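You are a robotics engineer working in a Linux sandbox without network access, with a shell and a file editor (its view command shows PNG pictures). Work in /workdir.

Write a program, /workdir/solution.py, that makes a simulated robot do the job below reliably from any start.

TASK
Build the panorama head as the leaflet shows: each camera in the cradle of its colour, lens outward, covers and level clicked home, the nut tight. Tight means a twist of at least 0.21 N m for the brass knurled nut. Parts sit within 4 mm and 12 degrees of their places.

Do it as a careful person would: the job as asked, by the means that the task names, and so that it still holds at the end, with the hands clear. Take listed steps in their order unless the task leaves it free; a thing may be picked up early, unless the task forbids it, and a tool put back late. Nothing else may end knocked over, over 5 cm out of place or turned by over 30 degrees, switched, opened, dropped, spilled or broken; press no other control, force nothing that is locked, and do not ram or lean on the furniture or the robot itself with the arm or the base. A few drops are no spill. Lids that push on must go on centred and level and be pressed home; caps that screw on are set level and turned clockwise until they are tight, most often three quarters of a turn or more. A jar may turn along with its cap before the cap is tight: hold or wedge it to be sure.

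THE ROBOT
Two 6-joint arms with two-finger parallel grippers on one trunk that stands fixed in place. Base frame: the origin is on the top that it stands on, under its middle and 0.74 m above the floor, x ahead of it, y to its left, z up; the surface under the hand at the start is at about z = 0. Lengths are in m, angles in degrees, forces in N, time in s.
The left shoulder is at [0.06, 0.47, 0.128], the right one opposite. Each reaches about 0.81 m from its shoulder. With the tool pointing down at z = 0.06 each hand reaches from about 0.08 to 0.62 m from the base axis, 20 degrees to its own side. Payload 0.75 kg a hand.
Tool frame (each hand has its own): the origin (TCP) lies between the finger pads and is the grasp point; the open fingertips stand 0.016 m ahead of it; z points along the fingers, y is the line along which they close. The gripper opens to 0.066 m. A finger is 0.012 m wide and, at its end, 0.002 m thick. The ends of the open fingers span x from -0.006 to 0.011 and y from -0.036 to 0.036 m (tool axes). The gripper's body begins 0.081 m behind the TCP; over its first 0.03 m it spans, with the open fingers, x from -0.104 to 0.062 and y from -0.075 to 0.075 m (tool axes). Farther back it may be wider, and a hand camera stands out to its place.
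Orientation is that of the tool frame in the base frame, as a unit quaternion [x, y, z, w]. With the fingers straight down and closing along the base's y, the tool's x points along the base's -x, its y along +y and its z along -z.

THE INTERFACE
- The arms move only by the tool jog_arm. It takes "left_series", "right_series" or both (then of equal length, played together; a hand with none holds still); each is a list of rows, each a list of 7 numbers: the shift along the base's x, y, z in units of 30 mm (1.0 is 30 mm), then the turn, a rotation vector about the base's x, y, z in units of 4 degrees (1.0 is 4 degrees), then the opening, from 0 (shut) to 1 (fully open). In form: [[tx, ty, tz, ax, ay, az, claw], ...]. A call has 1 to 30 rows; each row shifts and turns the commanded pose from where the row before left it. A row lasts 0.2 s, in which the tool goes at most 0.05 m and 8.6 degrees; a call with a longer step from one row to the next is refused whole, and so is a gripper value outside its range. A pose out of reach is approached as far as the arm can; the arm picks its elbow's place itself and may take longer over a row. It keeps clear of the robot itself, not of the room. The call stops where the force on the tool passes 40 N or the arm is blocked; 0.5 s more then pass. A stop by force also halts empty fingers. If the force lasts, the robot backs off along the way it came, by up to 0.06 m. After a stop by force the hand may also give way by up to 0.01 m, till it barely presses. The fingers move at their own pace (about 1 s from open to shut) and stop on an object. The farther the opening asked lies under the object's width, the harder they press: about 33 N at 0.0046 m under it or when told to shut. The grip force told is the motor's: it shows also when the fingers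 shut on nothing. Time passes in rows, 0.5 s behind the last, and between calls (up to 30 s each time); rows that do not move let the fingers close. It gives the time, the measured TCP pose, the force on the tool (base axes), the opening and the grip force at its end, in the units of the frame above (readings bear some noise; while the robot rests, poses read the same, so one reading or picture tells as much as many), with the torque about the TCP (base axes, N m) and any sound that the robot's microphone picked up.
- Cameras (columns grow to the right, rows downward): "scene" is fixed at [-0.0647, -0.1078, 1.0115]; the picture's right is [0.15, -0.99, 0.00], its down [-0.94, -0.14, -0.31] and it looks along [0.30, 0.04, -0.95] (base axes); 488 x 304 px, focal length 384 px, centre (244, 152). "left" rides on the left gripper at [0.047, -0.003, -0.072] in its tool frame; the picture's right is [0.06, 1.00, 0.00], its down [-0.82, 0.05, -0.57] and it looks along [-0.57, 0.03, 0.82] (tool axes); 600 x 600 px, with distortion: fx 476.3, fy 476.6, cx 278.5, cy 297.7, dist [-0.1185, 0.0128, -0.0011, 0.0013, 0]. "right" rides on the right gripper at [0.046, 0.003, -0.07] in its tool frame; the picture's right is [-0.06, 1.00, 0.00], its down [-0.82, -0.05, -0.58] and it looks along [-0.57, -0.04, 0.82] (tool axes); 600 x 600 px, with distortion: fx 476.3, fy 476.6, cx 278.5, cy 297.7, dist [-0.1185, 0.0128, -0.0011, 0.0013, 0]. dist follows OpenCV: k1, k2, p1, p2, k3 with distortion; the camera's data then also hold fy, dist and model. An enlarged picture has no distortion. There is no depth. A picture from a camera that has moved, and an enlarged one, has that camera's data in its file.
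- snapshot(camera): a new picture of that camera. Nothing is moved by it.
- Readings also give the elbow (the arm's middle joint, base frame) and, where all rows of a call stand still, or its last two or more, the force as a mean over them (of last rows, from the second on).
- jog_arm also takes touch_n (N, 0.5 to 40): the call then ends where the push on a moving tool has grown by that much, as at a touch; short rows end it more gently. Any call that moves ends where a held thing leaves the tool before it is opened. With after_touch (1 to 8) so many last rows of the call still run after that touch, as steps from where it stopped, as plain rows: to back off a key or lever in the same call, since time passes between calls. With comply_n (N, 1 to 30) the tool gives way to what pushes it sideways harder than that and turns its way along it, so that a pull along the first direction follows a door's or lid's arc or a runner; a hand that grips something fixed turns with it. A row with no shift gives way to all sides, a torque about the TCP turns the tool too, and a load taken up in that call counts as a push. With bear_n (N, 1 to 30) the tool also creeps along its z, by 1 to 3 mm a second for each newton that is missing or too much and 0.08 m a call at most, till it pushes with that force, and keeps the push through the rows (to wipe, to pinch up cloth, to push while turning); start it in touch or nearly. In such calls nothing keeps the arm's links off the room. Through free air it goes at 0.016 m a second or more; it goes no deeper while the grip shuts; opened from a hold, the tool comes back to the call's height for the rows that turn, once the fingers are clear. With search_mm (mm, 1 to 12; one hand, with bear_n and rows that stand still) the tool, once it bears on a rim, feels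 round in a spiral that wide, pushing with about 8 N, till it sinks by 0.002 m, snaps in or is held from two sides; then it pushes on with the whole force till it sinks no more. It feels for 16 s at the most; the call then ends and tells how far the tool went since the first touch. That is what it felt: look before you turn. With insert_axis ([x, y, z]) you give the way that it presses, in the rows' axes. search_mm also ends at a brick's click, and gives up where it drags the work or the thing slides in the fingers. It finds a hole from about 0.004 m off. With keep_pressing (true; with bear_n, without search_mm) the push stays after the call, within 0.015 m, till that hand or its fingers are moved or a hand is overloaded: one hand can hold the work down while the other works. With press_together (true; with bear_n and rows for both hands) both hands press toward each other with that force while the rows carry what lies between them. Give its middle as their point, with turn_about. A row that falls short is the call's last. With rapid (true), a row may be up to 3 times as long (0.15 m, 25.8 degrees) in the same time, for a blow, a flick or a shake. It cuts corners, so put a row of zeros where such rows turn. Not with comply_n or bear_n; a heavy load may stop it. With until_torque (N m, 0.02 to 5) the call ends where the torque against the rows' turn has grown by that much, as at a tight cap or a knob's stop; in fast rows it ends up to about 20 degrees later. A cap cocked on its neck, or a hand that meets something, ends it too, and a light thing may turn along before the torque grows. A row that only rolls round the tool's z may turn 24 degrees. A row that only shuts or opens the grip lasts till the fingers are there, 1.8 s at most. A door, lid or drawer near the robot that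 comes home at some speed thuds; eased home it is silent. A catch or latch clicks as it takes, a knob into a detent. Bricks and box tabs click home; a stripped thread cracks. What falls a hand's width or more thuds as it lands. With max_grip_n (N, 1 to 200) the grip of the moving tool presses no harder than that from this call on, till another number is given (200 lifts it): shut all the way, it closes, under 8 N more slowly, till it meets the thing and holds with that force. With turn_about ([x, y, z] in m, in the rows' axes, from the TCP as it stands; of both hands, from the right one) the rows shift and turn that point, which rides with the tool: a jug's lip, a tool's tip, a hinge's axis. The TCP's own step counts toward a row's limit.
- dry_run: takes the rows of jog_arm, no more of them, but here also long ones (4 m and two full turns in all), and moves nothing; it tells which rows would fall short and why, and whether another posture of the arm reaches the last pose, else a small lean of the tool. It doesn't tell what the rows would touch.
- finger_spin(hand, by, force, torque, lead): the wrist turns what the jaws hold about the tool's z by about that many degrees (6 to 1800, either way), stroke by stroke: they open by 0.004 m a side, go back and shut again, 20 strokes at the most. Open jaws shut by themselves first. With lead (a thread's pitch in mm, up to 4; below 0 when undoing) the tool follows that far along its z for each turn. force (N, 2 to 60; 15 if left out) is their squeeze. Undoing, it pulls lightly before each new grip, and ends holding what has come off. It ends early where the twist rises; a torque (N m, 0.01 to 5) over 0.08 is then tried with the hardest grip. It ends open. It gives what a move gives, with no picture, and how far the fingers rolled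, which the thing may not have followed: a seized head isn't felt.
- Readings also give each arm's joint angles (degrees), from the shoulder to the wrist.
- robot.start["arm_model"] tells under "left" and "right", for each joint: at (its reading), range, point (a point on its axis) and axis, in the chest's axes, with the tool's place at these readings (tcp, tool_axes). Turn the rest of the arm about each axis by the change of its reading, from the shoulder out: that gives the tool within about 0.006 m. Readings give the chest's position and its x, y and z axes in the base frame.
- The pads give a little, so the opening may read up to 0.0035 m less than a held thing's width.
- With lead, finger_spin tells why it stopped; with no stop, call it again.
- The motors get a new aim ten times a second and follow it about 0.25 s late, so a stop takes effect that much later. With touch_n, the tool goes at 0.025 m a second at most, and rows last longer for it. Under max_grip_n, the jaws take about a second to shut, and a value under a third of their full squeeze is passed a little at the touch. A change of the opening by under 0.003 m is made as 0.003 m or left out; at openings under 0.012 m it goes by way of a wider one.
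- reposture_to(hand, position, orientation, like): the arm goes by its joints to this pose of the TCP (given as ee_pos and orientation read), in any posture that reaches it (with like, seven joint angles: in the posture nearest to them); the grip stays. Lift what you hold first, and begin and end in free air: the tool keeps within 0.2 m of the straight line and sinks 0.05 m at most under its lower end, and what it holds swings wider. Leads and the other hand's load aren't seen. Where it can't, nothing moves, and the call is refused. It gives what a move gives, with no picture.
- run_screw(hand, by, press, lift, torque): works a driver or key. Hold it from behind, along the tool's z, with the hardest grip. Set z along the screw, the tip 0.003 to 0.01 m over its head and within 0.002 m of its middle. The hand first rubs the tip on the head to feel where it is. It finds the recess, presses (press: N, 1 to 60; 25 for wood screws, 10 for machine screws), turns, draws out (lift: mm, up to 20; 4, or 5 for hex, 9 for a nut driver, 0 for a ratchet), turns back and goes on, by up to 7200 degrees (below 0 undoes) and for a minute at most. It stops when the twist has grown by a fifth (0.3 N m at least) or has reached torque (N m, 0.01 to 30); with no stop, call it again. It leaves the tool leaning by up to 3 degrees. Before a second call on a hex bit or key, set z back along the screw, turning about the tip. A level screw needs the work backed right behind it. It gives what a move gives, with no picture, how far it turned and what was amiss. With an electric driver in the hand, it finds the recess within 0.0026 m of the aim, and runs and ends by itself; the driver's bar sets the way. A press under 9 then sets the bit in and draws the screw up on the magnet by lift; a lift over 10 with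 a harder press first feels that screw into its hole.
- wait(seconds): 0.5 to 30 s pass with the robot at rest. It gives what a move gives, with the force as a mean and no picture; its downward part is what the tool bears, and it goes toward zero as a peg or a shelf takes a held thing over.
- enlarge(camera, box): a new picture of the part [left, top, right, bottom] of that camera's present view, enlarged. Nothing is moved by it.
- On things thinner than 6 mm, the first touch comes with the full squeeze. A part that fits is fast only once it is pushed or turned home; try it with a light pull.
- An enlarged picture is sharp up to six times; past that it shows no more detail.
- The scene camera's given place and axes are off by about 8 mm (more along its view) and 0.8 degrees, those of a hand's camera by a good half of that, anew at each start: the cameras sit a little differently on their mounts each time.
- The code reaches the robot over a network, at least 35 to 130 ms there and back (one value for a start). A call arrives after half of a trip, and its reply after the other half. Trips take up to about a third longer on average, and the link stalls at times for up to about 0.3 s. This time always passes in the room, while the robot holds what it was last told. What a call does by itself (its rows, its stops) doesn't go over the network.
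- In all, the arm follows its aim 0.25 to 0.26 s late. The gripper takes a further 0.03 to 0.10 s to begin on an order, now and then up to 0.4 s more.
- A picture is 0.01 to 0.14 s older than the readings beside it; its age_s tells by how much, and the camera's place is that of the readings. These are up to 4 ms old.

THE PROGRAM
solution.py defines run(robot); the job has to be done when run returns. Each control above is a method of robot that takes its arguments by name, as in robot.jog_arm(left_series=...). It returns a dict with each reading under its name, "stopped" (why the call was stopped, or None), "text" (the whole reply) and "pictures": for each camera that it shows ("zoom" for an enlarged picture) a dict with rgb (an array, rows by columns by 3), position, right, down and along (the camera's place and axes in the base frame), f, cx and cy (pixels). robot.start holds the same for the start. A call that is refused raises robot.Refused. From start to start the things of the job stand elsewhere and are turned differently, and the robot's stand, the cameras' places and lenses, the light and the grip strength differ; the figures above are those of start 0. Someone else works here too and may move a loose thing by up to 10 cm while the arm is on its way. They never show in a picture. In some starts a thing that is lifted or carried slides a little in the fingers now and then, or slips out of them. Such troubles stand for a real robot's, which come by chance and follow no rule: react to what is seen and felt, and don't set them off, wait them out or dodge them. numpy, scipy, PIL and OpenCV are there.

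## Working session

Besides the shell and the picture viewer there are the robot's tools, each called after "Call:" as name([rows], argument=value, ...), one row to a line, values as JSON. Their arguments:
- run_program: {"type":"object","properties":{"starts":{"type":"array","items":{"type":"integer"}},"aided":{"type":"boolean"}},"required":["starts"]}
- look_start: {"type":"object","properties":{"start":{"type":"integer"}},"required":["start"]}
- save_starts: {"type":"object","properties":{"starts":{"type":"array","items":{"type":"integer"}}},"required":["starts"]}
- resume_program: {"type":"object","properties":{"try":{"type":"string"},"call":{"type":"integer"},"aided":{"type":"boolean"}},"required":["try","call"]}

Start 0 reads:
time: 0.0
left_ee_pos: [0.2831, 0.0636, 0.2949]
left_orientation: [0.0, 1.0, 0.005, -0.003]
left_ft_force: [1.4, -0.7, 0.2]
left_moment: [0.04, -0.01, 0.02]
left_opening: 0.0661
left_grasp_force: 0.0
left_joint angles: [61.2, 29.0, 0.0, 34.5, 0.0, 117.2, 61.1]
left_elbow: [0.1551, 0.2969, 0.3612]
right_ee_pos: [0.3007, -0.1873, 0.282]
right_orientation: [-0.002, 1.0, -0.004, -0.004]
right_ft_force: [-0.1, -0.2, 0.4]
right_moment: [-0.01, -0.01, 0.04]
right_opening: 0.0661
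right_grasp_force: 0.1
right_joint angles: [49.5, 3.7, 0.0, 75.1, 0.1, 101.9, 49.4]
right_elbow: [0.111, -0.4099, 0.4241]
chest position: [0.0003, -0.0, 0.1279]
chest axes: [[1.0, 0.0004, 0.0], [-0.0004, 1.0, 0.0], [0.0, 0.0, 1.0]]
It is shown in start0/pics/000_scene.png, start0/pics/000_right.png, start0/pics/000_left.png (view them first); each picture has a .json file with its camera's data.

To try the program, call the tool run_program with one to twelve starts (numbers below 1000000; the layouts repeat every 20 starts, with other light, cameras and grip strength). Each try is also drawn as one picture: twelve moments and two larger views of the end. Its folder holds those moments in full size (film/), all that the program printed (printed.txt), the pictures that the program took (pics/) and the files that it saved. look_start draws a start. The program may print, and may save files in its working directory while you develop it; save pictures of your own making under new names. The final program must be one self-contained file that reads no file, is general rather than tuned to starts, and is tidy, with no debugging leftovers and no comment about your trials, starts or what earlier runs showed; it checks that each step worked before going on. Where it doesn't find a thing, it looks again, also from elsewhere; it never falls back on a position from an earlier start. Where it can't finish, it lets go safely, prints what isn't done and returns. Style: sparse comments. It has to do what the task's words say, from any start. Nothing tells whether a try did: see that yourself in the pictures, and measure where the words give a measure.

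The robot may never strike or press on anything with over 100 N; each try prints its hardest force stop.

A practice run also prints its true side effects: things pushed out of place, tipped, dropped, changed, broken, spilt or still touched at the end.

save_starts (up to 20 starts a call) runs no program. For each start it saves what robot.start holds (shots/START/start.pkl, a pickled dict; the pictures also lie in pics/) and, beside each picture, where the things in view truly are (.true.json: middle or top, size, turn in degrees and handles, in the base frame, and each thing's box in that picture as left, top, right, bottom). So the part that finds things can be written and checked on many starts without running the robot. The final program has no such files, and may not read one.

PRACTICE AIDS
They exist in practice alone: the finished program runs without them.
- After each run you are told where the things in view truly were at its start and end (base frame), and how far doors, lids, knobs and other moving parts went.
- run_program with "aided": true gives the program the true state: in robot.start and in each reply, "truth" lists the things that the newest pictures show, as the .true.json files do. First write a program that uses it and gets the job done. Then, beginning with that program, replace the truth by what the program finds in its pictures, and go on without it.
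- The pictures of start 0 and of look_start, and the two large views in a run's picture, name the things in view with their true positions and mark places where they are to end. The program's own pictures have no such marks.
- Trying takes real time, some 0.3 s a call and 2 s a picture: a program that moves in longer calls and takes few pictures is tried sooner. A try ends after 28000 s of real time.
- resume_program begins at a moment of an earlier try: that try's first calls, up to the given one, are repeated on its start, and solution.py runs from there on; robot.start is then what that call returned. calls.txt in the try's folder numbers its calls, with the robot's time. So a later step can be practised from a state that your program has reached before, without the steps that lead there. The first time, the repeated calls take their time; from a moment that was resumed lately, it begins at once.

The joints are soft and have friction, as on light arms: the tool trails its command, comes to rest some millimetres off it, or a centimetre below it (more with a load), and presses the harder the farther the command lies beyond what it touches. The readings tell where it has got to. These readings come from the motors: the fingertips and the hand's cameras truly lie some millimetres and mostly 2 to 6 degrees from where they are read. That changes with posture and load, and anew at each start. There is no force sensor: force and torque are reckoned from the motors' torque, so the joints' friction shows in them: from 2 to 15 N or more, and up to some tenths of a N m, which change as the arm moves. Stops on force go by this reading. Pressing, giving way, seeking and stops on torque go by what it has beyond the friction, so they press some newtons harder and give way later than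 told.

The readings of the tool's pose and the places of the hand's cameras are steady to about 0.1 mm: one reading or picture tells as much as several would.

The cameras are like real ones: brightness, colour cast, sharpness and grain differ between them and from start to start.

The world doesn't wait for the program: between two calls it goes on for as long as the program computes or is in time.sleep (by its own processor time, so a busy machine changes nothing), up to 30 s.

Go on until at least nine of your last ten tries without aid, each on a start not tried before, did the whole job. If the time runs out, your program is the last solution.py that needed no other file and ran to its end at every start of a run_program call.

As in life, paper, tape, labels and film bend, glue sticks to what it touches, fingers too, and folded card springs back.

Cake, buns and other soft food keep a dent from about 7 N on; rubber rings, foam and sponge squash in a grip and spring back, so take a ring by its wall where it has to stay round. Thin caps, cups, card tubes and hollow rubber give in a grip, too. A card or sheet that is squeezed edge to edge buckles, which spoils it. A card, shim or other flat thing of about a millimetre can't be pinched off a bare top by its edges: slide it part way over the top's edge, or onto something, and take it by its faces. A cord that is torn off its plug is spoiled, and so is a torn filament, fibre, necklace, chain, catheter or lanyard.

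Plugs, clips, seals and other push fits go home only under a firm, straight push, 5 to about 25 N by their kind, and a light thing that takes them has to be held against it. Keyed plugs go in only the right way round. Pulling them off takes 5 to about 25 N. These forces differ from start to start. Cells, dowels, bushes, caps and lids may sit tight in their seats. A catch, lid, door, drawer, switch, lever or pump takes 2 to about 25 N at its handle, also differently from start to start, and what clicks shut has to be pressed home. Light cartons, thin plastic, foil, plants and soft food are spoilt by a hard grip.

```bash
cd /workdir; ls -laR . | head -50; cat start0/pics/*.json; nproc; free -g; python3 -V
```

```text
.:
total 16
drwxr-xr-x  4 agent agent 4096 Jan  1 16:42 .
drwxr-xr-x 22 root  root  4096 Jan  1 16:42 ..
drwxr-xr-x  2 agent agent 4096 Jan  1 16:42 pics
drwxr-xr-x  3 agent agent 4096 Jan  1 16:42 start0

./pics:
total 8
drwxr-xr-x 2 agent agent 4096 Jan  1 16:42 .
drwxr-xr-x 4 agent agent 4096 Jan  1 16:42 ..

./start0:
total 12
drwxr-xr-x 3 agent agent 4096 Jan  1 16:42 .
drwxr-xr-x 4 agent agent 4096 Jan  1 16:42 ..
drwxr-xr-x 2 agent agent 4096 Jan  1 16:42 pics

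./start0/pics:
total 1232
drwxr-xr-x 2 agent agent   4096 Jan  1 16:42 .
drwxr-xr-x 3 agent agent   4096 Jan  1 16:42 ..
-rw-r--r-- 1 agent agent    274 Jan  1  1970 000_left.json
-rw-r--r-- 1 agent agent 414207 Jan  1  1970 000_left.png
-rw-r--r-- 1 agent agent    280 Jan  1  1970 000_right.json
-rw-r--r-- 1 agent agent 551563 Jan  1  1970 000_right.png
-rw-r--r-- 1 agent agent    198 Jan  1  1970 000_scene.json
-rw-r--r-- 1 agent agent 269210 Jan  1  1970 000_scene.png
{"position": [0.2369, 0.06, 0.3666], "right": [-0.0599, 0.9982, 0.0114], "down": [0.8201, 0.0427, 0.5706], "along": [0.569, 0.0435, -0.8212], "f": 476.3, "cx": 278.5, "cy": 297.7, "fy": 476.6, "dist": [-0.1185, 0.0128, -0.0011, 0.0013, 0], "model": "radial", "age_s": 0.051}{"position": [0.2546, -0.1845, 0.3524], "right": [0.0563, 0.9984, -0.0081], "down": [0.8216, -0.0417, 0.5686], "along": [0.5673, -0.0387, -0.8226], "f": 476.3, "cx": 278.5, "cy": 297.7, "fy": 476.6, "dist": [-0.1185, 0.0128, -0.0011, 0.0013, 0], "model": "radial", "age_s": 0.046}{"position": [-0.0647, -0.1078, 1.0115], "right": [0.1461, -0.9893, 0.0], "down": [-0.9411, -0.139, -0.3082], "along": [0.3049, 0.045, -0.9513], "f": 383.8, "cx": 244.0, "cy": 152.0, "age_s": 0.034}2
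               total        used        free      shared  buff/cache   available
Mem:               3           0           3           0           0           3
Swap:              0           0           0
Python 3.13.15
```

View /workdir/start0/pics/000_scene.png

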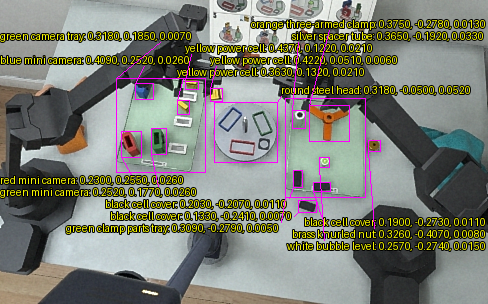

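View /workdir/start0/pics/000_left.png

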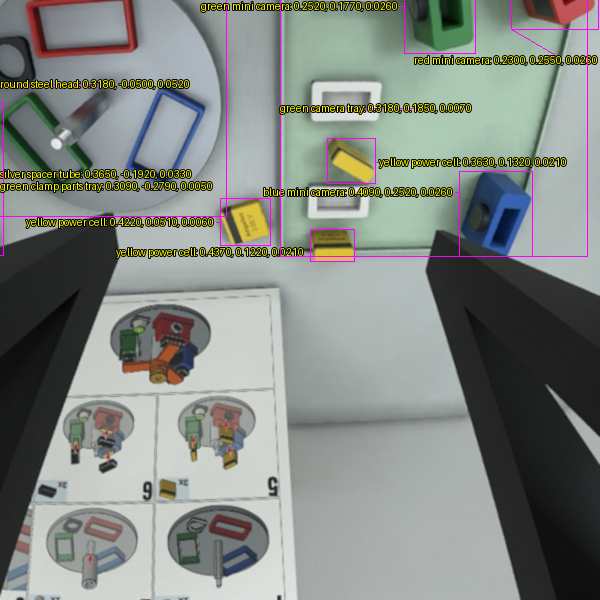

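View /workdir/start0/pics/000_right.png

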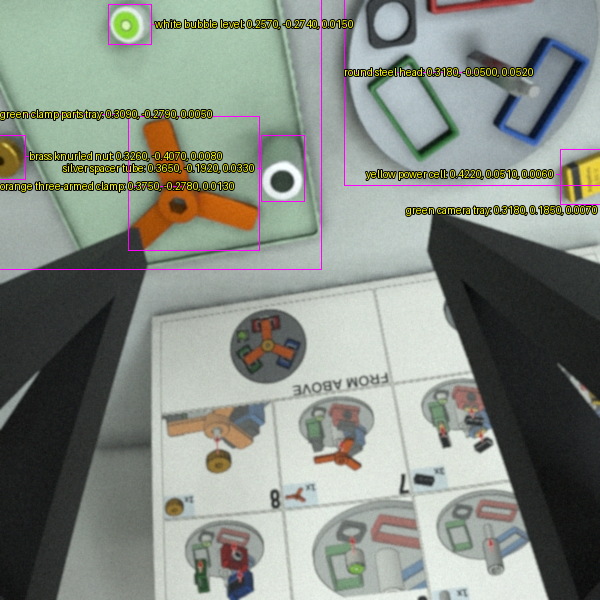

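Call:
save_starts(starts=[0,1,2,3,4,5,6,7,8,9,10,11,12,13,14,15,16,17,18,19])

```text
shots/0: start.pkl, pics/000_scene.true.json, pics/000_right.true.json, pics/000_left.true.json
shots/1: start.pkl, pics/000_scene.true.json, pics/000_right.true.json, pics/000_left.true.json
shots/2: start.pkl, pics/000_scene.true.json, pics/000_right.true.json, pics/000_left.true.json
shots/3: start.pkl, pics/000_scene.true.json, pics/000_right.true.json, pics/000_left.true.json
shots/4: start.pkl, pics/000_scene.true.json, pics/000_right.true.json, pics/000_left.true.json
shots/5: start.pkl, pics/000_scene.true.json, pics/000_right.true.json, pics/000_left.true.json
shots/6: start.pkl, pics/000_scene.true.json, pics/000_right.true.json, pics/000_left.true.json
shots/7: start.pkl, pics/000_scene.true.json, pics/000_right.true.json, pics/000_left.true.json
shots/8: start.pkl, pics/000_scene.true.json, pics/000_right.true.json, pics/000_left.true.json
shots/9: start.pkl, pics/000_scene.true.json, pics/000_right.true.json, pics/000_left.true.json
shots/10: start.pkl, pics/000_scene.true.json, pics/000_right.true.json, pics/000_left.true.json
shots/11: start.pkl, pics/000_scene.true.json, pics/000_right.true.json, pics/000_left.true.json
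shots/12: start.pkl, pics/000_scene.true.json, pics/000_right.true.json, pics/000_left.true.json
shots/13: start.pkl, pics/000_scene.true.json, pics/000_right.true.json, pics/000_left.true.json
shots/14: start.pkl, pics/000_scene.true.json, pics/000_right.true.json, pics/000_left.true.json
shots/15: start.pkl, pics/000_scene.true.json, pics/000_right.true.json, pics/000_left.true.json
shots/16: start.pkl, pics/000_scene.true.json, pics/000_right.true.json, pics/000_left.true.json
shots/17: start.pkl, pics/000_scene.true.json, pics/000_right.true.json, pics/000_left.true.json
shots/18: start.pkl, pics/000_scene.true.json, pics/000_right.true.json, pics/000_left.true.json
shots/19: start.pkl, pics/000_scene.true.json, pics/000_right.true.json, pics/000_left.true.json
```

```bash
cd /workdir; ls -la shots/0 shots/0/pics; cat shots/0/pics/000_scene.true.json; echo; python3 -c "
import pickle
d=pickle.load(open('shots/0/start.pkl','rb'))
for k,v in d.items():
    if k=='pictures':
        for c,p in v.items():
            print(c,{a:(b if a!='rgb' else b.shape) for a,b in p.items()})
    else: print(k,':',v)
"
```

```text
shots/0:
total 2564
drwxr-xr-x  3 agent agent    4096 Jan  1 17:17 .
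drwxr-xr-x 22 agent agent    4096 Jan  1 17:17 ..
drwxr-xr-x  2 agent agent    4096 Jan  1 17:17 pics
-rw-r--r--  1 agent agent 2609935 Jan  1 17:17 start.pkl

shots/0/pics:
total 1244
drwxr-xr-x 2 agent agent   4096 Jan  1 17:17 .
drwxr-xr-x 3 agent agent   4096 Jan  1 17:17 ..
-rw-r--r-- 1 agent agent    274 Jan  1  1970 000_left.json
-rw-r--r-- 1 agent agent 410489 Jan  1  1970 000_left.png
-rw-r--r-- 1 agent agent   2706 Jan  1  1970 000_left.true.json
-rw-r--r-- 1 agent agent    280 Jan  1  1970 000_right.json
-rw-r--r-- 1 agent agent 566153 Jan  1  1970 000_right.png
-rw-r--r-- 1 agent agent   2648 Jan  1  1970 000_right.true.json
-rw-r--r-- 1 agent agent    198 Jan  1  1970 000_scene.json
-rw-r--r-- 1 agent agent 255019 Jan  1  1970 000_scene.png
-rw-r--r-- 1 agent agent   2877 Jan  1  1970 000_scene.true.json
{"time_s": 0.0, "things": [{"name": "round steel head", "centre": [0.318, -0.05, 0.052], "size": [0.176, 0.176, 0.104], "yaw": -90.0, "tilt": 0, "foot_top_z": [0.0, 0.104], "box": [214, 102, 277, 162]}, {"name": "red mini camera", "centre": [0.23, 0.255, 0.026], "size": [0.058, 0.032, 0.044], "yaw": -147.0, "tilt": 0, "foot_top_z": [0.004, 0.048], "box": [121, 131, 141, 157]}, {"name": "yellow power cell", "centre": [0.363, 0.132, 0.021], "size": [0.032, 0.011, 0.034], "yaw": 60.0, "tilt": 0, "foot_top_z": [0.004, 0.038], "box": [177, 100, 189, 114]}, {"name": "green mini camera", "centre": [0.252, 0.177, 0.026], "size": [0.058, 0.032, 0.044], "yaw": 15.0, "tilt": 0, "foot_top_z": [0.004, 0.048], "box": [151, 128, 166, 154]}, {"name": "yellow power cell", "centre": [0.422, 0.051, 0.006], "size": [0.032, 0.011, 0.034], "yaw": 16.0, "tilt": 90, "foot_top_z": [0.0, 0.011], "box": [210, 88, 222, 101]}, {"name": "blue mini camera", "centre": [0.409, 0.252, 0.026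], "size": [0.058, 0.032, 0.044], "yaw": -6.0, "tilt": 0, "foot_top_z": [0.004, 0.048], "box": [135, 83, 153, 99]}, {"name": "yellow power cell", "centre": [0.437, 0.122, 0.021], "size": [0.032, 0.011, 0.034], "yaw": -90.0, "tilt": 0, "foot_top_z": [0.004, 0.038], "box": [185, 81, 198, 89]}, {"name": "silver spacer tube", "centre": [0.365, -0.192, 0.033], "size": [0.028, 0.027, 0.058], "yaw": -92.0, "tilt": 0, "foot_top_z": [0.004, 0.062], "box": [292, 110, 305, 128]}, {"name": "orange three-armed clamp", "centre": [0.375, -0.278, 0.013], "size": [0.116, 0.102, 0.018], "yaw": -88.0, "tilt": 0, "foot_top_z": [0.004, 0.022], "box": [309, 105, 349, 141]}, {"name": "black cell cover", "centre": [0.203, -0.207, 0.011], "size": [0.042, 0.021, 0.013], "yaw": 4.0, "tilt": 0, "foot_top_z": [0.004, 0.017], "box": [293, 170, 302, 187]}, {"name": "black cell cover", "centre": [0.133, -0.241, 0.007], "size": [0.042, 0.021, 0.013], "yaw": -102.0, "tilt": 0, "foot_top_z": [0.0, 0.013], "box": [298, 200, 316, 212]}, {"name": "black cell cover", "centre": [0.19, -0.273, 0.011], "size": [0.042, 0.021, 0.013], "yaw": 100.0, "tilt": 0, "foot_top_z": [0.004, 0.017], "box": [313, 182, 330, 191]}, {"name": "brass knurled nut", "centre": [0.326, -0.407, 0.008], "size": [0.03, 0.03, 0.016], "yaw": -33.0, "tilt": 0, "foot_top_z": [0.0, 0.016], "box": [368, 140, 380, 151]}, {"name": "white bubble level", "centre": [0.257, -0.274, 0.015], "size": [0.022, 0.022, 0.022], "yaw": -142.0, "tilt": 0, "foot_top_z": [0.004, 0.026], "box": [319, 157, 329, 167]}, {"name": "green clamp parts tray", "centre": [0.309, -0.279, 0.005], "size": [0.21, 0.27, 0.009], "yaw": -88.0, "tilt": 0, "foot_top_z": [0.0, 0.009], "box": [285, 98, 365, 197]}, {"name": "green camera tray", "centre": [0.318, 0.185, 0.007], "size":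 [0.21, 0.27, 0.014], "yaw": -90.0, "tilt": 0, "foot_top_z": [0.0, 0.014], "box": [116, 78, 205, 172]}]}
stopped : None
text : time: 0.0
left_ee_pos: [0.2831, 0.0636, 0.2949]
left_orientation: [0.0, 1.0, 0.005, -0.003]
left_ft_force: [1.4, -0.7, 0.2]
left_moment: [0.04, -0.01, 0.02]
left_opening: 0.0661
left_grasp_force: 0.0
left_joint angles: [61.2, 29.0, 0.0, 34.5, 0.0, 117.2, 61.1]
left_elbow: [0.1551, 0.2969, 0.3612]
right_ee_pos: [0.3007, -0.1873, 0.282]
right_orientation: [-0.002, 1.0, -0.004, -0.004]
right_ft_force: [-0.1, -0.2, 0.4]
right_moment: [-0.01, -0.01, 0.04]
right_opening: 0.0661
right_grasp_force: 0.1
right_joint angles: [49.5, 3.7, 0.0, 75.1, 0.1, 101.9, 49.4]
right_elbow: [0.111, -0.4099, 0.4241]
chest position: [0.0003, -0.0, 0.1279]
chest axes: [[1.0, 0.0004, 0.0], [-0.0004, 1.0, 0.0], [0.0, 0.0, 1.0]]
time : 0.0
left_ee_pos : [0.2831, 0.0636, 0.2949]
left_orientation : [0.0, 1.0, 0.005, -0.003]
left_ft_force : [1.4, -0.7, 0.2]
left_moment : [0.04, -0.01, 0.02]
left_opening : 0.0661
left_grasp_force : 0.0
left_joint angles : [61.2, 29.0, 0.0, 34.5, 0.0, 117.2, 61.1]
left_elbow : [0.1551, 0.2969, 0.3612]
right_ee_pos : [0.3007, -0.1873, 0.282]
right_orientation : [-0.002, 1.0, -0.004, -0.004]
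right_ft_force : [-0.1, -0.2, 0.4]
right_moment : [-0.01, -0.01, 0.04]
right_opening : 0.0661
right_grasp_force : 0.1
right_joint angles : [49.5, 3.7, 0.0, 75.1, 0.1, 101.9, 49.4]
right_elbow : [0.111, -0.4099, 0.4241]
chest position : [0.0003, -0.0, 0.1279]
chest axes : [[1.0, 0.0004, 0.0], [-0.0004, 1.0, 0.0], [0.0, 0.0, 1.0]]
scene {'position': array([-0.0647, -0.1078,  1.0115]), 'right': array([ 0.1461, -0.9893,  0.    ]), 'down': array([-0.9411, -0.139 , -0.3082]), 'along': array([ 0.3049,  0.045 , -0.9513]), 'f': 383.8, 'cx': 244.0, 'cy': 152.0, 'age_s': 0.034, 'rgb': (304, 488, 3)}
right {'position': array([ 0.2546, -0.1845,  0.3524]), 'right': array([ 0.0563,  0.9984, -0.0081]), 'down': array([ 0.8216, -0.0417,  0.5686]), 'along': array([ 0.5673, -0.0387, -0.8226]), 'f': 476.3, 'cx': 278.5, 'cy': 297.7, 'fy': 476.6, 'dist': array([-0.1185,  0.0128, -0.0011,  0.0013,  0.    ]), 'model': 'radial', 'age_s': 0.046, 'rgb': (600, 600, 3)}
left {'position': array([0.2369, 0.06  , 0.3666]), 'right': array([-0.0599,  0.9982,  0.0114]), 'down': array([0.8201, 0.0427, 0.5706]), 'along': array([ 0.569 ,  0.0435, -0.8212]), 'f': 476.3, 'cx': 278.5, 'cy': 297.7, 'fy': 476.6, 'dist': array([-0.1185,  0.0128, -0.0011,  0.0013,  0.    ]), 'model': 'radial', 'age_s': 0.051, 'rgb': (600, 600, 3)}
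arm_model : {'left': {'at': [61.21, 29.04, 0.0, 34.54, 0.04, 117.16, 61.13], 'range': [[-175.0, 175.0], [-104.0, 70.0], [0.0, 0.0], [2.0, 178.0], [-175.0, 175.0], [-105.0, 126.0], [-175.0, 175.0]], 'point': [[0.06, 0.47, -0.048], [0.06, 0.47, 0.0], [0.06, 0.47, 0.0], [0.1552, 0.2967, 0.2334], [0.2415, 0.1398, 0.3224], [0.2846, 0.0613, 0.3669], [0.2839, 0.0624, 0.2621]], 'axis': [[0.0, 0.0, -1.0], [0.8764, 0.4816, 0.0], [0.0, 0.0, 0.0], [0.8764, 0.4816, 0.0], [-0.4313, 0.7849, -0.4449], [0.8765, 0.4814, -0.0006], [0.0068, -0.0111, 0.9999]], 'slides': [False, False, False, False, False, False, False], 'tcp': [0.2833, 0.0635, 0.1671], 'tool_axes': [[-1.0, 0.0009, 0.006], [0.0009, 0.9999, 0.0111], [-0.006, 0.0111, -0.9999]]}, 'right': {'at': [49.55, 3.74, 0.0, 75.07, 0.09, 101.86, 49.36], 'range': [[-175.0, 175.0], [-104.0, 70.0], [0.0, 0.0], [2.0, 178.0], [-175.0, 175.0], [-105.0, 126.0], [-175.0, 175.0]], 'point': [[0.06, -0.47, -0.048], [0.06, -0.47, 0.0], [0.06, -0.47, 0.0], [0.1113, -0.4099, 0.2955], [0.2386, -0.2606, 0.3343], [0.3022, -0.186, 0.3537], [0.3013, -0.1868, 0.249]], 'axis': [[0.0, 0.0, 1.0], [-0.7609, 0.6488, 0.0], [0.0, 0.0, 0.0], [-0.7609, 0.6488, 0.0], [0.6365, 0.7465, 0.1941], [-0.7611, 0.6486, 0.0016], [-0.0087, -0.0078, -0.9999]], 'slides': [False, False, False, False, False, False, False], 'tcp': [0.3005, -0.1875, 0.154], 'tool_axes': [[-1.0, -0.0028, 0.0079], [-0.0029, 1.0, -0.0078], [-0.0079, -0.0078, -0.9999]]}}
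```

```bash
cd /workdir; python3 -c "
import json
for s in range(20):
    d=json.load(open(f'shots/{s}/pics/000_scene.true.json'))
    print('START',s)
    for t in d['things']:
        print('  ',t['name'].ljust(26),t['centre'],t['size'],t['yaw'],t['tilt'],t['foot_top_z'], {k:v for k,v in t.items() if k not in ('name','centre','size','yaw','tilt','foot_top_z','box')} or '')
" > all_truth.txt; head -120 all_truth.txt
python3 -c "
import cv2,numpy as np
for k in range(4):
    ims=[cv2.resize(cv2.imread(f'shots/{s}/pics/000_scene.png'),None,fx=1.6,fy=1.6,interpolation=cv2.INTER_CUBIC) for s in range(k*5,k*5+5)]
    ims.append(ims[0]*0)
    cv2.imwrite(f'pics/sc{k}.png',np.vstack([np.hstack(ims[i*2:i*2+2]) for i in range(3)]))
"
```

```text
START 0
   round steel head           [0.318, -0.05, 0.052] [0.176, 0.176, 0.104] -90.0 0 [0.0, 0.104] 
   red mini camera            [0.23, 0.255, 0.026] [0.058, 0.032, 0.044] -147.0 0 [0.004, 0.048] 
   yellow power cell          [0.363, 0.132, 0.021] [0.032, 0.011, 0.034] 60.0 0 [0.004, 0.038] 
   green mini camera          [0.252, 0.177, 0.026] [0.058, 0.032, 0.044] 15.0 0 [0.004, 0.048] 
   yellow power cell          [0.422, 0.051, 0.006] [0.032, 0.011, 0.034] 16.0 90 [0.0, 0.011] 
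   blue mini camera           [0.409, 0.252, 0.026] [0.058, 0.032, 0.044] -6.0 0 [0.004, 0.048] 
   yellow power cell          [0.437, 0.122, 0.021] [0.032, 0.011, 0.034] -90.0 0 [0.004, 0.038] 
   silver spacer tube         [0.365, -0.192, 0.033] [0.028, 0.027, 0.058] -92.0 0 [0.004, 0.062] 
   orange three-armed clamp   [0.375, -0.278, 0.013] [0.116, 0.102, 0.018] -88.0 0 [0.004, 0.022] 
   black cell cover           [0.203, -0.207, 0.011] [0.042, 0.021, 0.013] 4.0 0 [0.004, 0.017] 
   black cell cover           [0.133, -0.241, 0.007] [0.042, 0.021, 0.013] -102.0 0 [0.0, 0.013] 
   black cell cover           [0.19, -0.273, 0.011] [0.042, 0.021, 0.013] 100.0 0 [0.004, 0.017] 
   brass knurled nut          [0.326, -0.407, 0.008] [0.03, 0.03, 0.016] -33.0 0 [0.0, 0.016] 
   white bubble level         [0.257, -0.274, 0.015] [0.022, 0.022, 0.022] -142.0 0 [0.004, 0.026] 
   green clamp parts tray     [0.309, -0.279, 0.005] [0.21, 0.27, 0.009] -88.0 0 [0.0, 0.009] 
   green camera tray          [0.318, 0.185, 0.007] [0.21, 0.27, 0.014] -90.0 0 [0.0, 0.014] 
START 1
   round steel head           [0.318, 0.0, 0.052] [0.176, 0.176, 0.104] -90.0 0 [0.0, 0.104] 
   red mini camera            [0.204, 0.217, 0.026] [0.058, 0.032, 0.044] -69.0 0 [0.004, 0.048] 
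   yellow power cell          [0.31, 0.248, 0.021] [0.032, 0.011, 0.034] 118.0 0 [0.004, 0.038] 
   green mini camera          [0.463, 0.282, 0.022] [0.058, 0.032, 0.044] -82.0 0 [0.0, 0.044] 
   yellow power cell          [0.226, 0.144, 0.015] [0.032, 0.011, 0.034] -57.0 70 [0.004, 0.026] 
   blue mini camera           [0.36, 0.28, 0.026] [0.058, 0.032, 0.044] 69.0 0 [0.004, 0.048] 
   yellow power cell          [0.275, 0.233, 0.021] [0.032, 0.011, 0.034] 99.0 0 [0.004, 0.038] 
   silver spacer tube         [0.298, -0.164, 0.033] [0.028, 0.027, 0.058] -63.0 0 [0.004, 0.062] 
   orange three-armed clamp   [0.384, -0.235, 0.013] [0.116, 0.102, 0.018] -90.0 0 [0.004, 0.022] 
   black cell cover           [0.273, -0.225, 0.011] [0.042, 0.021, 0.013] -156.0 0 [0.004, 0.017] 
   black cell cover           [0.011, -0.24, 0.007] [0.042, 0.021, 0.013] 71.0 0 [0.0, 0.013] 
   black cell cover           [0.111, -0.236, 0.007] [0.042, 0.021, 0.013] -125.0 0 [0.0, 0.013] 
   brass knurled nut          [0.301, -0.306, 0.012] [0.03, 0.03, 0.016] -69.0 0 [0.004, 0.02] 
   white bubble level         [0.238, -0.118, 0.011] [0.022, 0.022, 0.022] -133.0 0 [0.0, 0.022] 
   green camera tray          [0.317, 0.235, 0.007] [0.21, 0.27, 0.014] -78.0 0 [0.0, 0.014] 
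   green clamp parts tray     [0.318, -0.235, 0.005] [0.21, 0.27, 0.009] -90.0 0 [0.0, 0.009] 
START 2
   round steel head           [0.368, 0.0, 0.052] [0.176, 0.176, 0.104] -90.0 0 [0.0, 0.104] 
   red mini camera            [0.282, 0.198, 0.026] [0.058, 0.032, 0.044] 77.0 0 [0.004, 0.048] 
   yellow power cell          [0.345, 0.163, 0.021] [0.032, 0.011, 0.034] 42.0 0 [0.004, 0.038] 
   green mini camera          [0.401, 0.244, 0.026] [0.058, 0.032, 0.044] -23.0 0 [0.004, 0.048] 
   yellow power cell          [0.278, 0.324, 0.021] [0.032, 0.011, 0.034] 4.0 0 [0.004, 0.038] 
   blue mini camera           [0.467, 0.263, 0.026] [0.058, 0.032, 0.044] -92.0 0 [0.004, 0.048] 
   yellow power cell          [0.414, 0.304, 0.021] [0.032, 0.011, 0.034] -80.0 0 [0.004, 0.038] 
   silver spacer tube         [0.338, -0.169, 0.033] [0.028, 0.027, 0.058] -90.0 0 [0.004, 0.062] 
   orange three-armed clamp   [0.445, -0.193, 0.013] [0.116, 0.102, 0.018] 7.0 0 [0.004, 0.022] 
   black cell cover           [0.291, -0.164, 0.011] [0.042, 0.021, 0.013] 51.0 0 [0.004, 0.017] 
   black cell cover           [0.148, -0.245, 0.007] [0.042, 0.021, 0.013] -146.0 0 [0.0, 0.013] 
   black cell cover           [0.075, -0.316, 0.007] [0.042, 0.021, 0.013] -56.0 0 [0.0, 0.013] 
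   brass knurled nut          [0.391, -0.324, 0.012] [0.03, 0.03, 0.016] -169.0 3 [0.004, 0.021] 
   white bubble level         [0.369, -0.279, 0.015] [0.022, 0.022, 0.022] -67.0 0 [0.004, 0.026] 
   green camera tray          [0.385, 0.224, 0.007] [0.21, 0.27, 0.014] -93.0 0 [0.0, 0.014] 
   green clamp parts tray     [0.368, -0.235, 0.005] [0.21, 0.27, 0.009] -90.0 0 [0.0, 0.009] 
START 3
   round steel head           [0.318, 0.05, 0.052] [0.176, 0.176, 0.104] -90.0 0 [0.0, 0.104] 
   red mini camera            [0.241, 0.314, 0.026] [0.058, 0.032, 0.044] -86.0 0 [0.004, 0.048] 
   yellow power cell          [0.374, 0.202, 0.021] [0.032, 0.011, 0.034] 150.0 0 [0.004, 0.038] 
   green mini camera          [0.312, 0.312, 0.026] [0.058, 0.032, 0.044] -118.0 0 [0.004, 0.048] 
   yellow power cell          [0.205, 0.249, 0.021] [0.032, 0.011, 0.034] 95.0 0 [0.004, 0.038] 
   blue mini camera           [0.279, 0.245, 0.026] [0.058, 0.032, 0.044] 96.0 0 [0.004, 0.048] 
   yellow power cell          [0.37, 0.255, 0.021] [0.032, 0.011, 0.034] 177.0 0 [0.004, 0.038] 
   silver spacer tube         [0.288, -0.119, 0.033] [0.028, 0.027, 0.058] -90.0 0 [0.004, 0.062] 
   orange three-armed clamp   [0.384, -0.185, 0.013] [0.116, 0.102, 0.018] -90.0 0 [0.004, 0.022] 
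   black cell cover           [0.28, -0.212, 0.011] [0.042, 0.021, 0.013] -54.0 0 [0.004, 0.017] 
   black cell cover           [0.159, -0.16, 0.007] [0.042, 0.021, 0.013] 50.0 0 [0.0, 0.013] 
   black cell cover           [0.036, -0.231, 0.007] [0.042, 0.021, 0.013] 134.0 0 [0.0, 0.013] 
   brass knurled nut          [0.357, -0.301, 0.01] [0.03, 0.03, 0.016] -158.0 15 [-0.003, 0.023] 
   white bubble level         [0.435, -0.067, 0.011] [0.022, 0.022, 0.022] 143.0 0 [0.0, 0.022] 
   green camera tray          [0.323, 0.278, 0.007] [0.21, 0.27, 0.014] -86.0 0 [0.0, 0.014] 
   green clamp parts tray     [0.318, -0.185, 0.005] [0.21, 0.27, 0.009] -90.0 0 [0.0, 0.009] 
START 4
   round steel head           [0.278, 0.064, 0.052] [0.176, 0.176, 0.104] 175.0 0 [0.0, 0.104] 
   red mini camera            [0.24, 0.337, 0.026] [0.058, 0.032, 0.044] -87.0 0 [0.004, 0.048] 
   yellow power cell          [0.36, 0.249, 0.021] [0.032, 0.011, 0.034] 121.0 0 [0.004, 0.038] 
   green mini camera          [0.298, 0.356, 0.026] [0.058, 0.032, 0.044] 129.0 0 [0.004, 0.048] 
   yellow power cell          [0.3, 0.281, 0.021] [0.032, 0.011, 0.034] -124.0 0 [0.004, 0.038] 
   blue mini camera           [0.377, 0.309, 0.026] [0.058, 0.032, 0.044] -87.0 0 [0.004, 0.048] 
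   yellow power cell          [0.435, 0.269, 0.021] [0.032, 0.011, 0.034] 128.0 0 [0.004, 0.038] 
   orange three-armed clamp   [0.384, -0.185, 0.013] [0.116, 0.102, 0.018] -90.0 0 [0.004, 0.022] 
   black cell cover           [0.269, -0.163, 0.011] [0.042, 0.021, 0.013] -120.0 0 [0.004, 0.017] 
   black cell cover           [0.244, -0.22, 0.011] [0.042, 0.021, 0.013] -169.0 0 [0.004, 0.017] 
   black cell cover           [0.063, -0.189, 0.007] [0.042, 0.021, 0.013] -120.0 0 [0.0, 0.013] 
   brass knurled nut          [0.293, -0.095, 0.012] [0.03, 0.03, 0.016] -96.0 3 [0.004, 0.021] 
   white bubble level         [0.383, -0.303, 0.011] [0.022, 0.022, 0.022] 11.0 0 [0.0, 0.022] 
   green camera tray          [0.321, 0.299, 0.007] [0.21, 0.27, 0.014] -87.0 0 [0.0, 0.014] 
   green clamp parts tray     [0.318, -0.185, 0.005] [0.21, 0.27, 0.009] -90.0 0 [0.0, 0.009] 
   panorama head leaflet      [0.597, 0.003, 0.133] [0.42, 0.193, 0.265] -89.0 0 [0.0, 0.265] 
START 5
   round steel head           [0.328, -0.071, 0.052] [0.176, 0.176, 0.104] 86.0 0 [0.0, 0.104] 
   red mini camera            [0.31, 0.258, 0.026] [0.058, 0.032, 0.044] -119.0 0 [0.004, 0.048] 
   yellow power cell          [0.245, 0.318, 0.017] [0.032, 0.011, 0.034] -47.0 0 [0.0, 0.034] 
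   green mini camera          [0.394, 0.242, 0.026] [0.058, 0.032, 0.044] 110.0 0 [0.004, 0.048] 
   yellow power cell          [0.41, 0.154, 0.021] [0.032, 0.011, 0.034] -29.0 0 [0.004, 0.038] 
   blue mini camera           [0.449, 0.225, 0.026] [0.058, 0.032, 0.044] -94.0 0 [0.004, 0.048] 
   yellow power cell          [0.282, 0.181, 0.021] [0.032, 0.011, 0.034] -175.0 0 [0.004, 0.038] 
   silver spacer tube         [0.323, -0.235, 0.033] [0.028, 0.027, 0.058] -68.0 0 [0.004, 0.062] 
   orange three-armed clamp   [0.434, -0.285, 0.013] [0.116, 0.102, 0.018] -90.0 0 [0.004, 0.022] 
   black cell cover           [0.276, -0.219, 0.011] [0.042, 0.021, 0.013] -90.0 0 [0.004, 0.017] 
   black cell cover           [0.153, -0.355, 0.007] [0.042, 0.021, 0.013] 153.0 0 [0.0, 0.013] 
   black cell cover           [0.261, -0.305, 0.011] [0.042, 0.021, 0.013] 143.0 0 [0.004, 0.017] 
   brass knurled nut          [0.514, -0.183, 0.01] [0.03, 0.03, 0.016] 115.0 15 [-0.003, 0.023] 
   white bubble level         [0.22, -0.218, 0.011] [0.022, 0.022, 0.022] -47.0 0 [0.0, 0.022] 
   green clamp parts tray     [0.368, -0.285, 0.005] [0.21, 0.27, 0.009] -90.0 0 [0.0, 0.009] 
   green camera tray          [0.365, 0.189, 0.007] [0.21, 0.27, 0.014] -94.0 0 [0.0, 0.014] 
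START 6
   round steel head           [0.362, -0.007, 0.052] [0.176, 0.176, 0.104] -163.0 0 [0.0, 0.104] 
   red mini camera            [0.306, 0.271, 0.026] [0.058, 0.032, 0.044] -155.0 0 [0.004, 0.048] 
   yellow power cell          [0.324, 0.165, 0.021] [0.032, 0.011, 0.034] -175.0 0 [0.004, 0.038] 
   green mini camera          [0.367, 0.278, 0.026] [0.058, 0.032, 0.044] -88.0 0 [0.004, 0.048] 
   yellow power cell          [0.249, 0.272, 0.021] [0.032, 0.011, 0.034] 106.0 0 [0.004, 0.038] 
   blue mini camera           [0.47, 0.253, 0.026] [0.058, 0.032, 0.044] 54.0 0 [0.004, 0.048] 
   yellow power cell          [0.25, 0.22, 0.021] [0.032, 0.011, 0.034] -96.0 0 [0.004, 0.038] 
   silver spacer tube         [0.327, -0.201, 0.033] [0.028, 0.027, 0.058] 129.0 0 [0.004, 0.062] 
   orange three-armed clamp   [0.43, -0.228, 0.013] [0.116, 0.102, 0.018] 0.0 0 [0.004, 0.022] 
   black cell cover           [0.282, -0.15, 0.011] [0.042, 0.021, 0.013] 23.0 0 [0.004, 0.017] 
   black cell cover           [0.269, -0.276, 0.011] [0.042, 0.021, 0.013] 113.0 0 [0.004, 0.017] 
   black cell cover           [0.166, -0.311, 0.007] [0.042, 0.021, 0.013] -12.0 0 [0.0, 0.013] 
   brass knurled nut          [0.353, -0.327, 0.013] [0.03, 0.03, 0.016] -76.0 3 [0.004, 0.021] 
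   white bubble level         [0.4, -0.148, 0.015] [0.022, 0.022, 0.022] -25.0 0 [0.004, 0.026] 
   green camera tray          [0.367, 0.236, 0.007] [0.21, 0.27, 0.014] -88.0 0 [0.0, 0.014] 
   green clamp parts tray     [0.368, -0.235, 0.005] [0.21, 0.27, 0.009] -90.0 0 [0.0, 0.009] 
START 7
```

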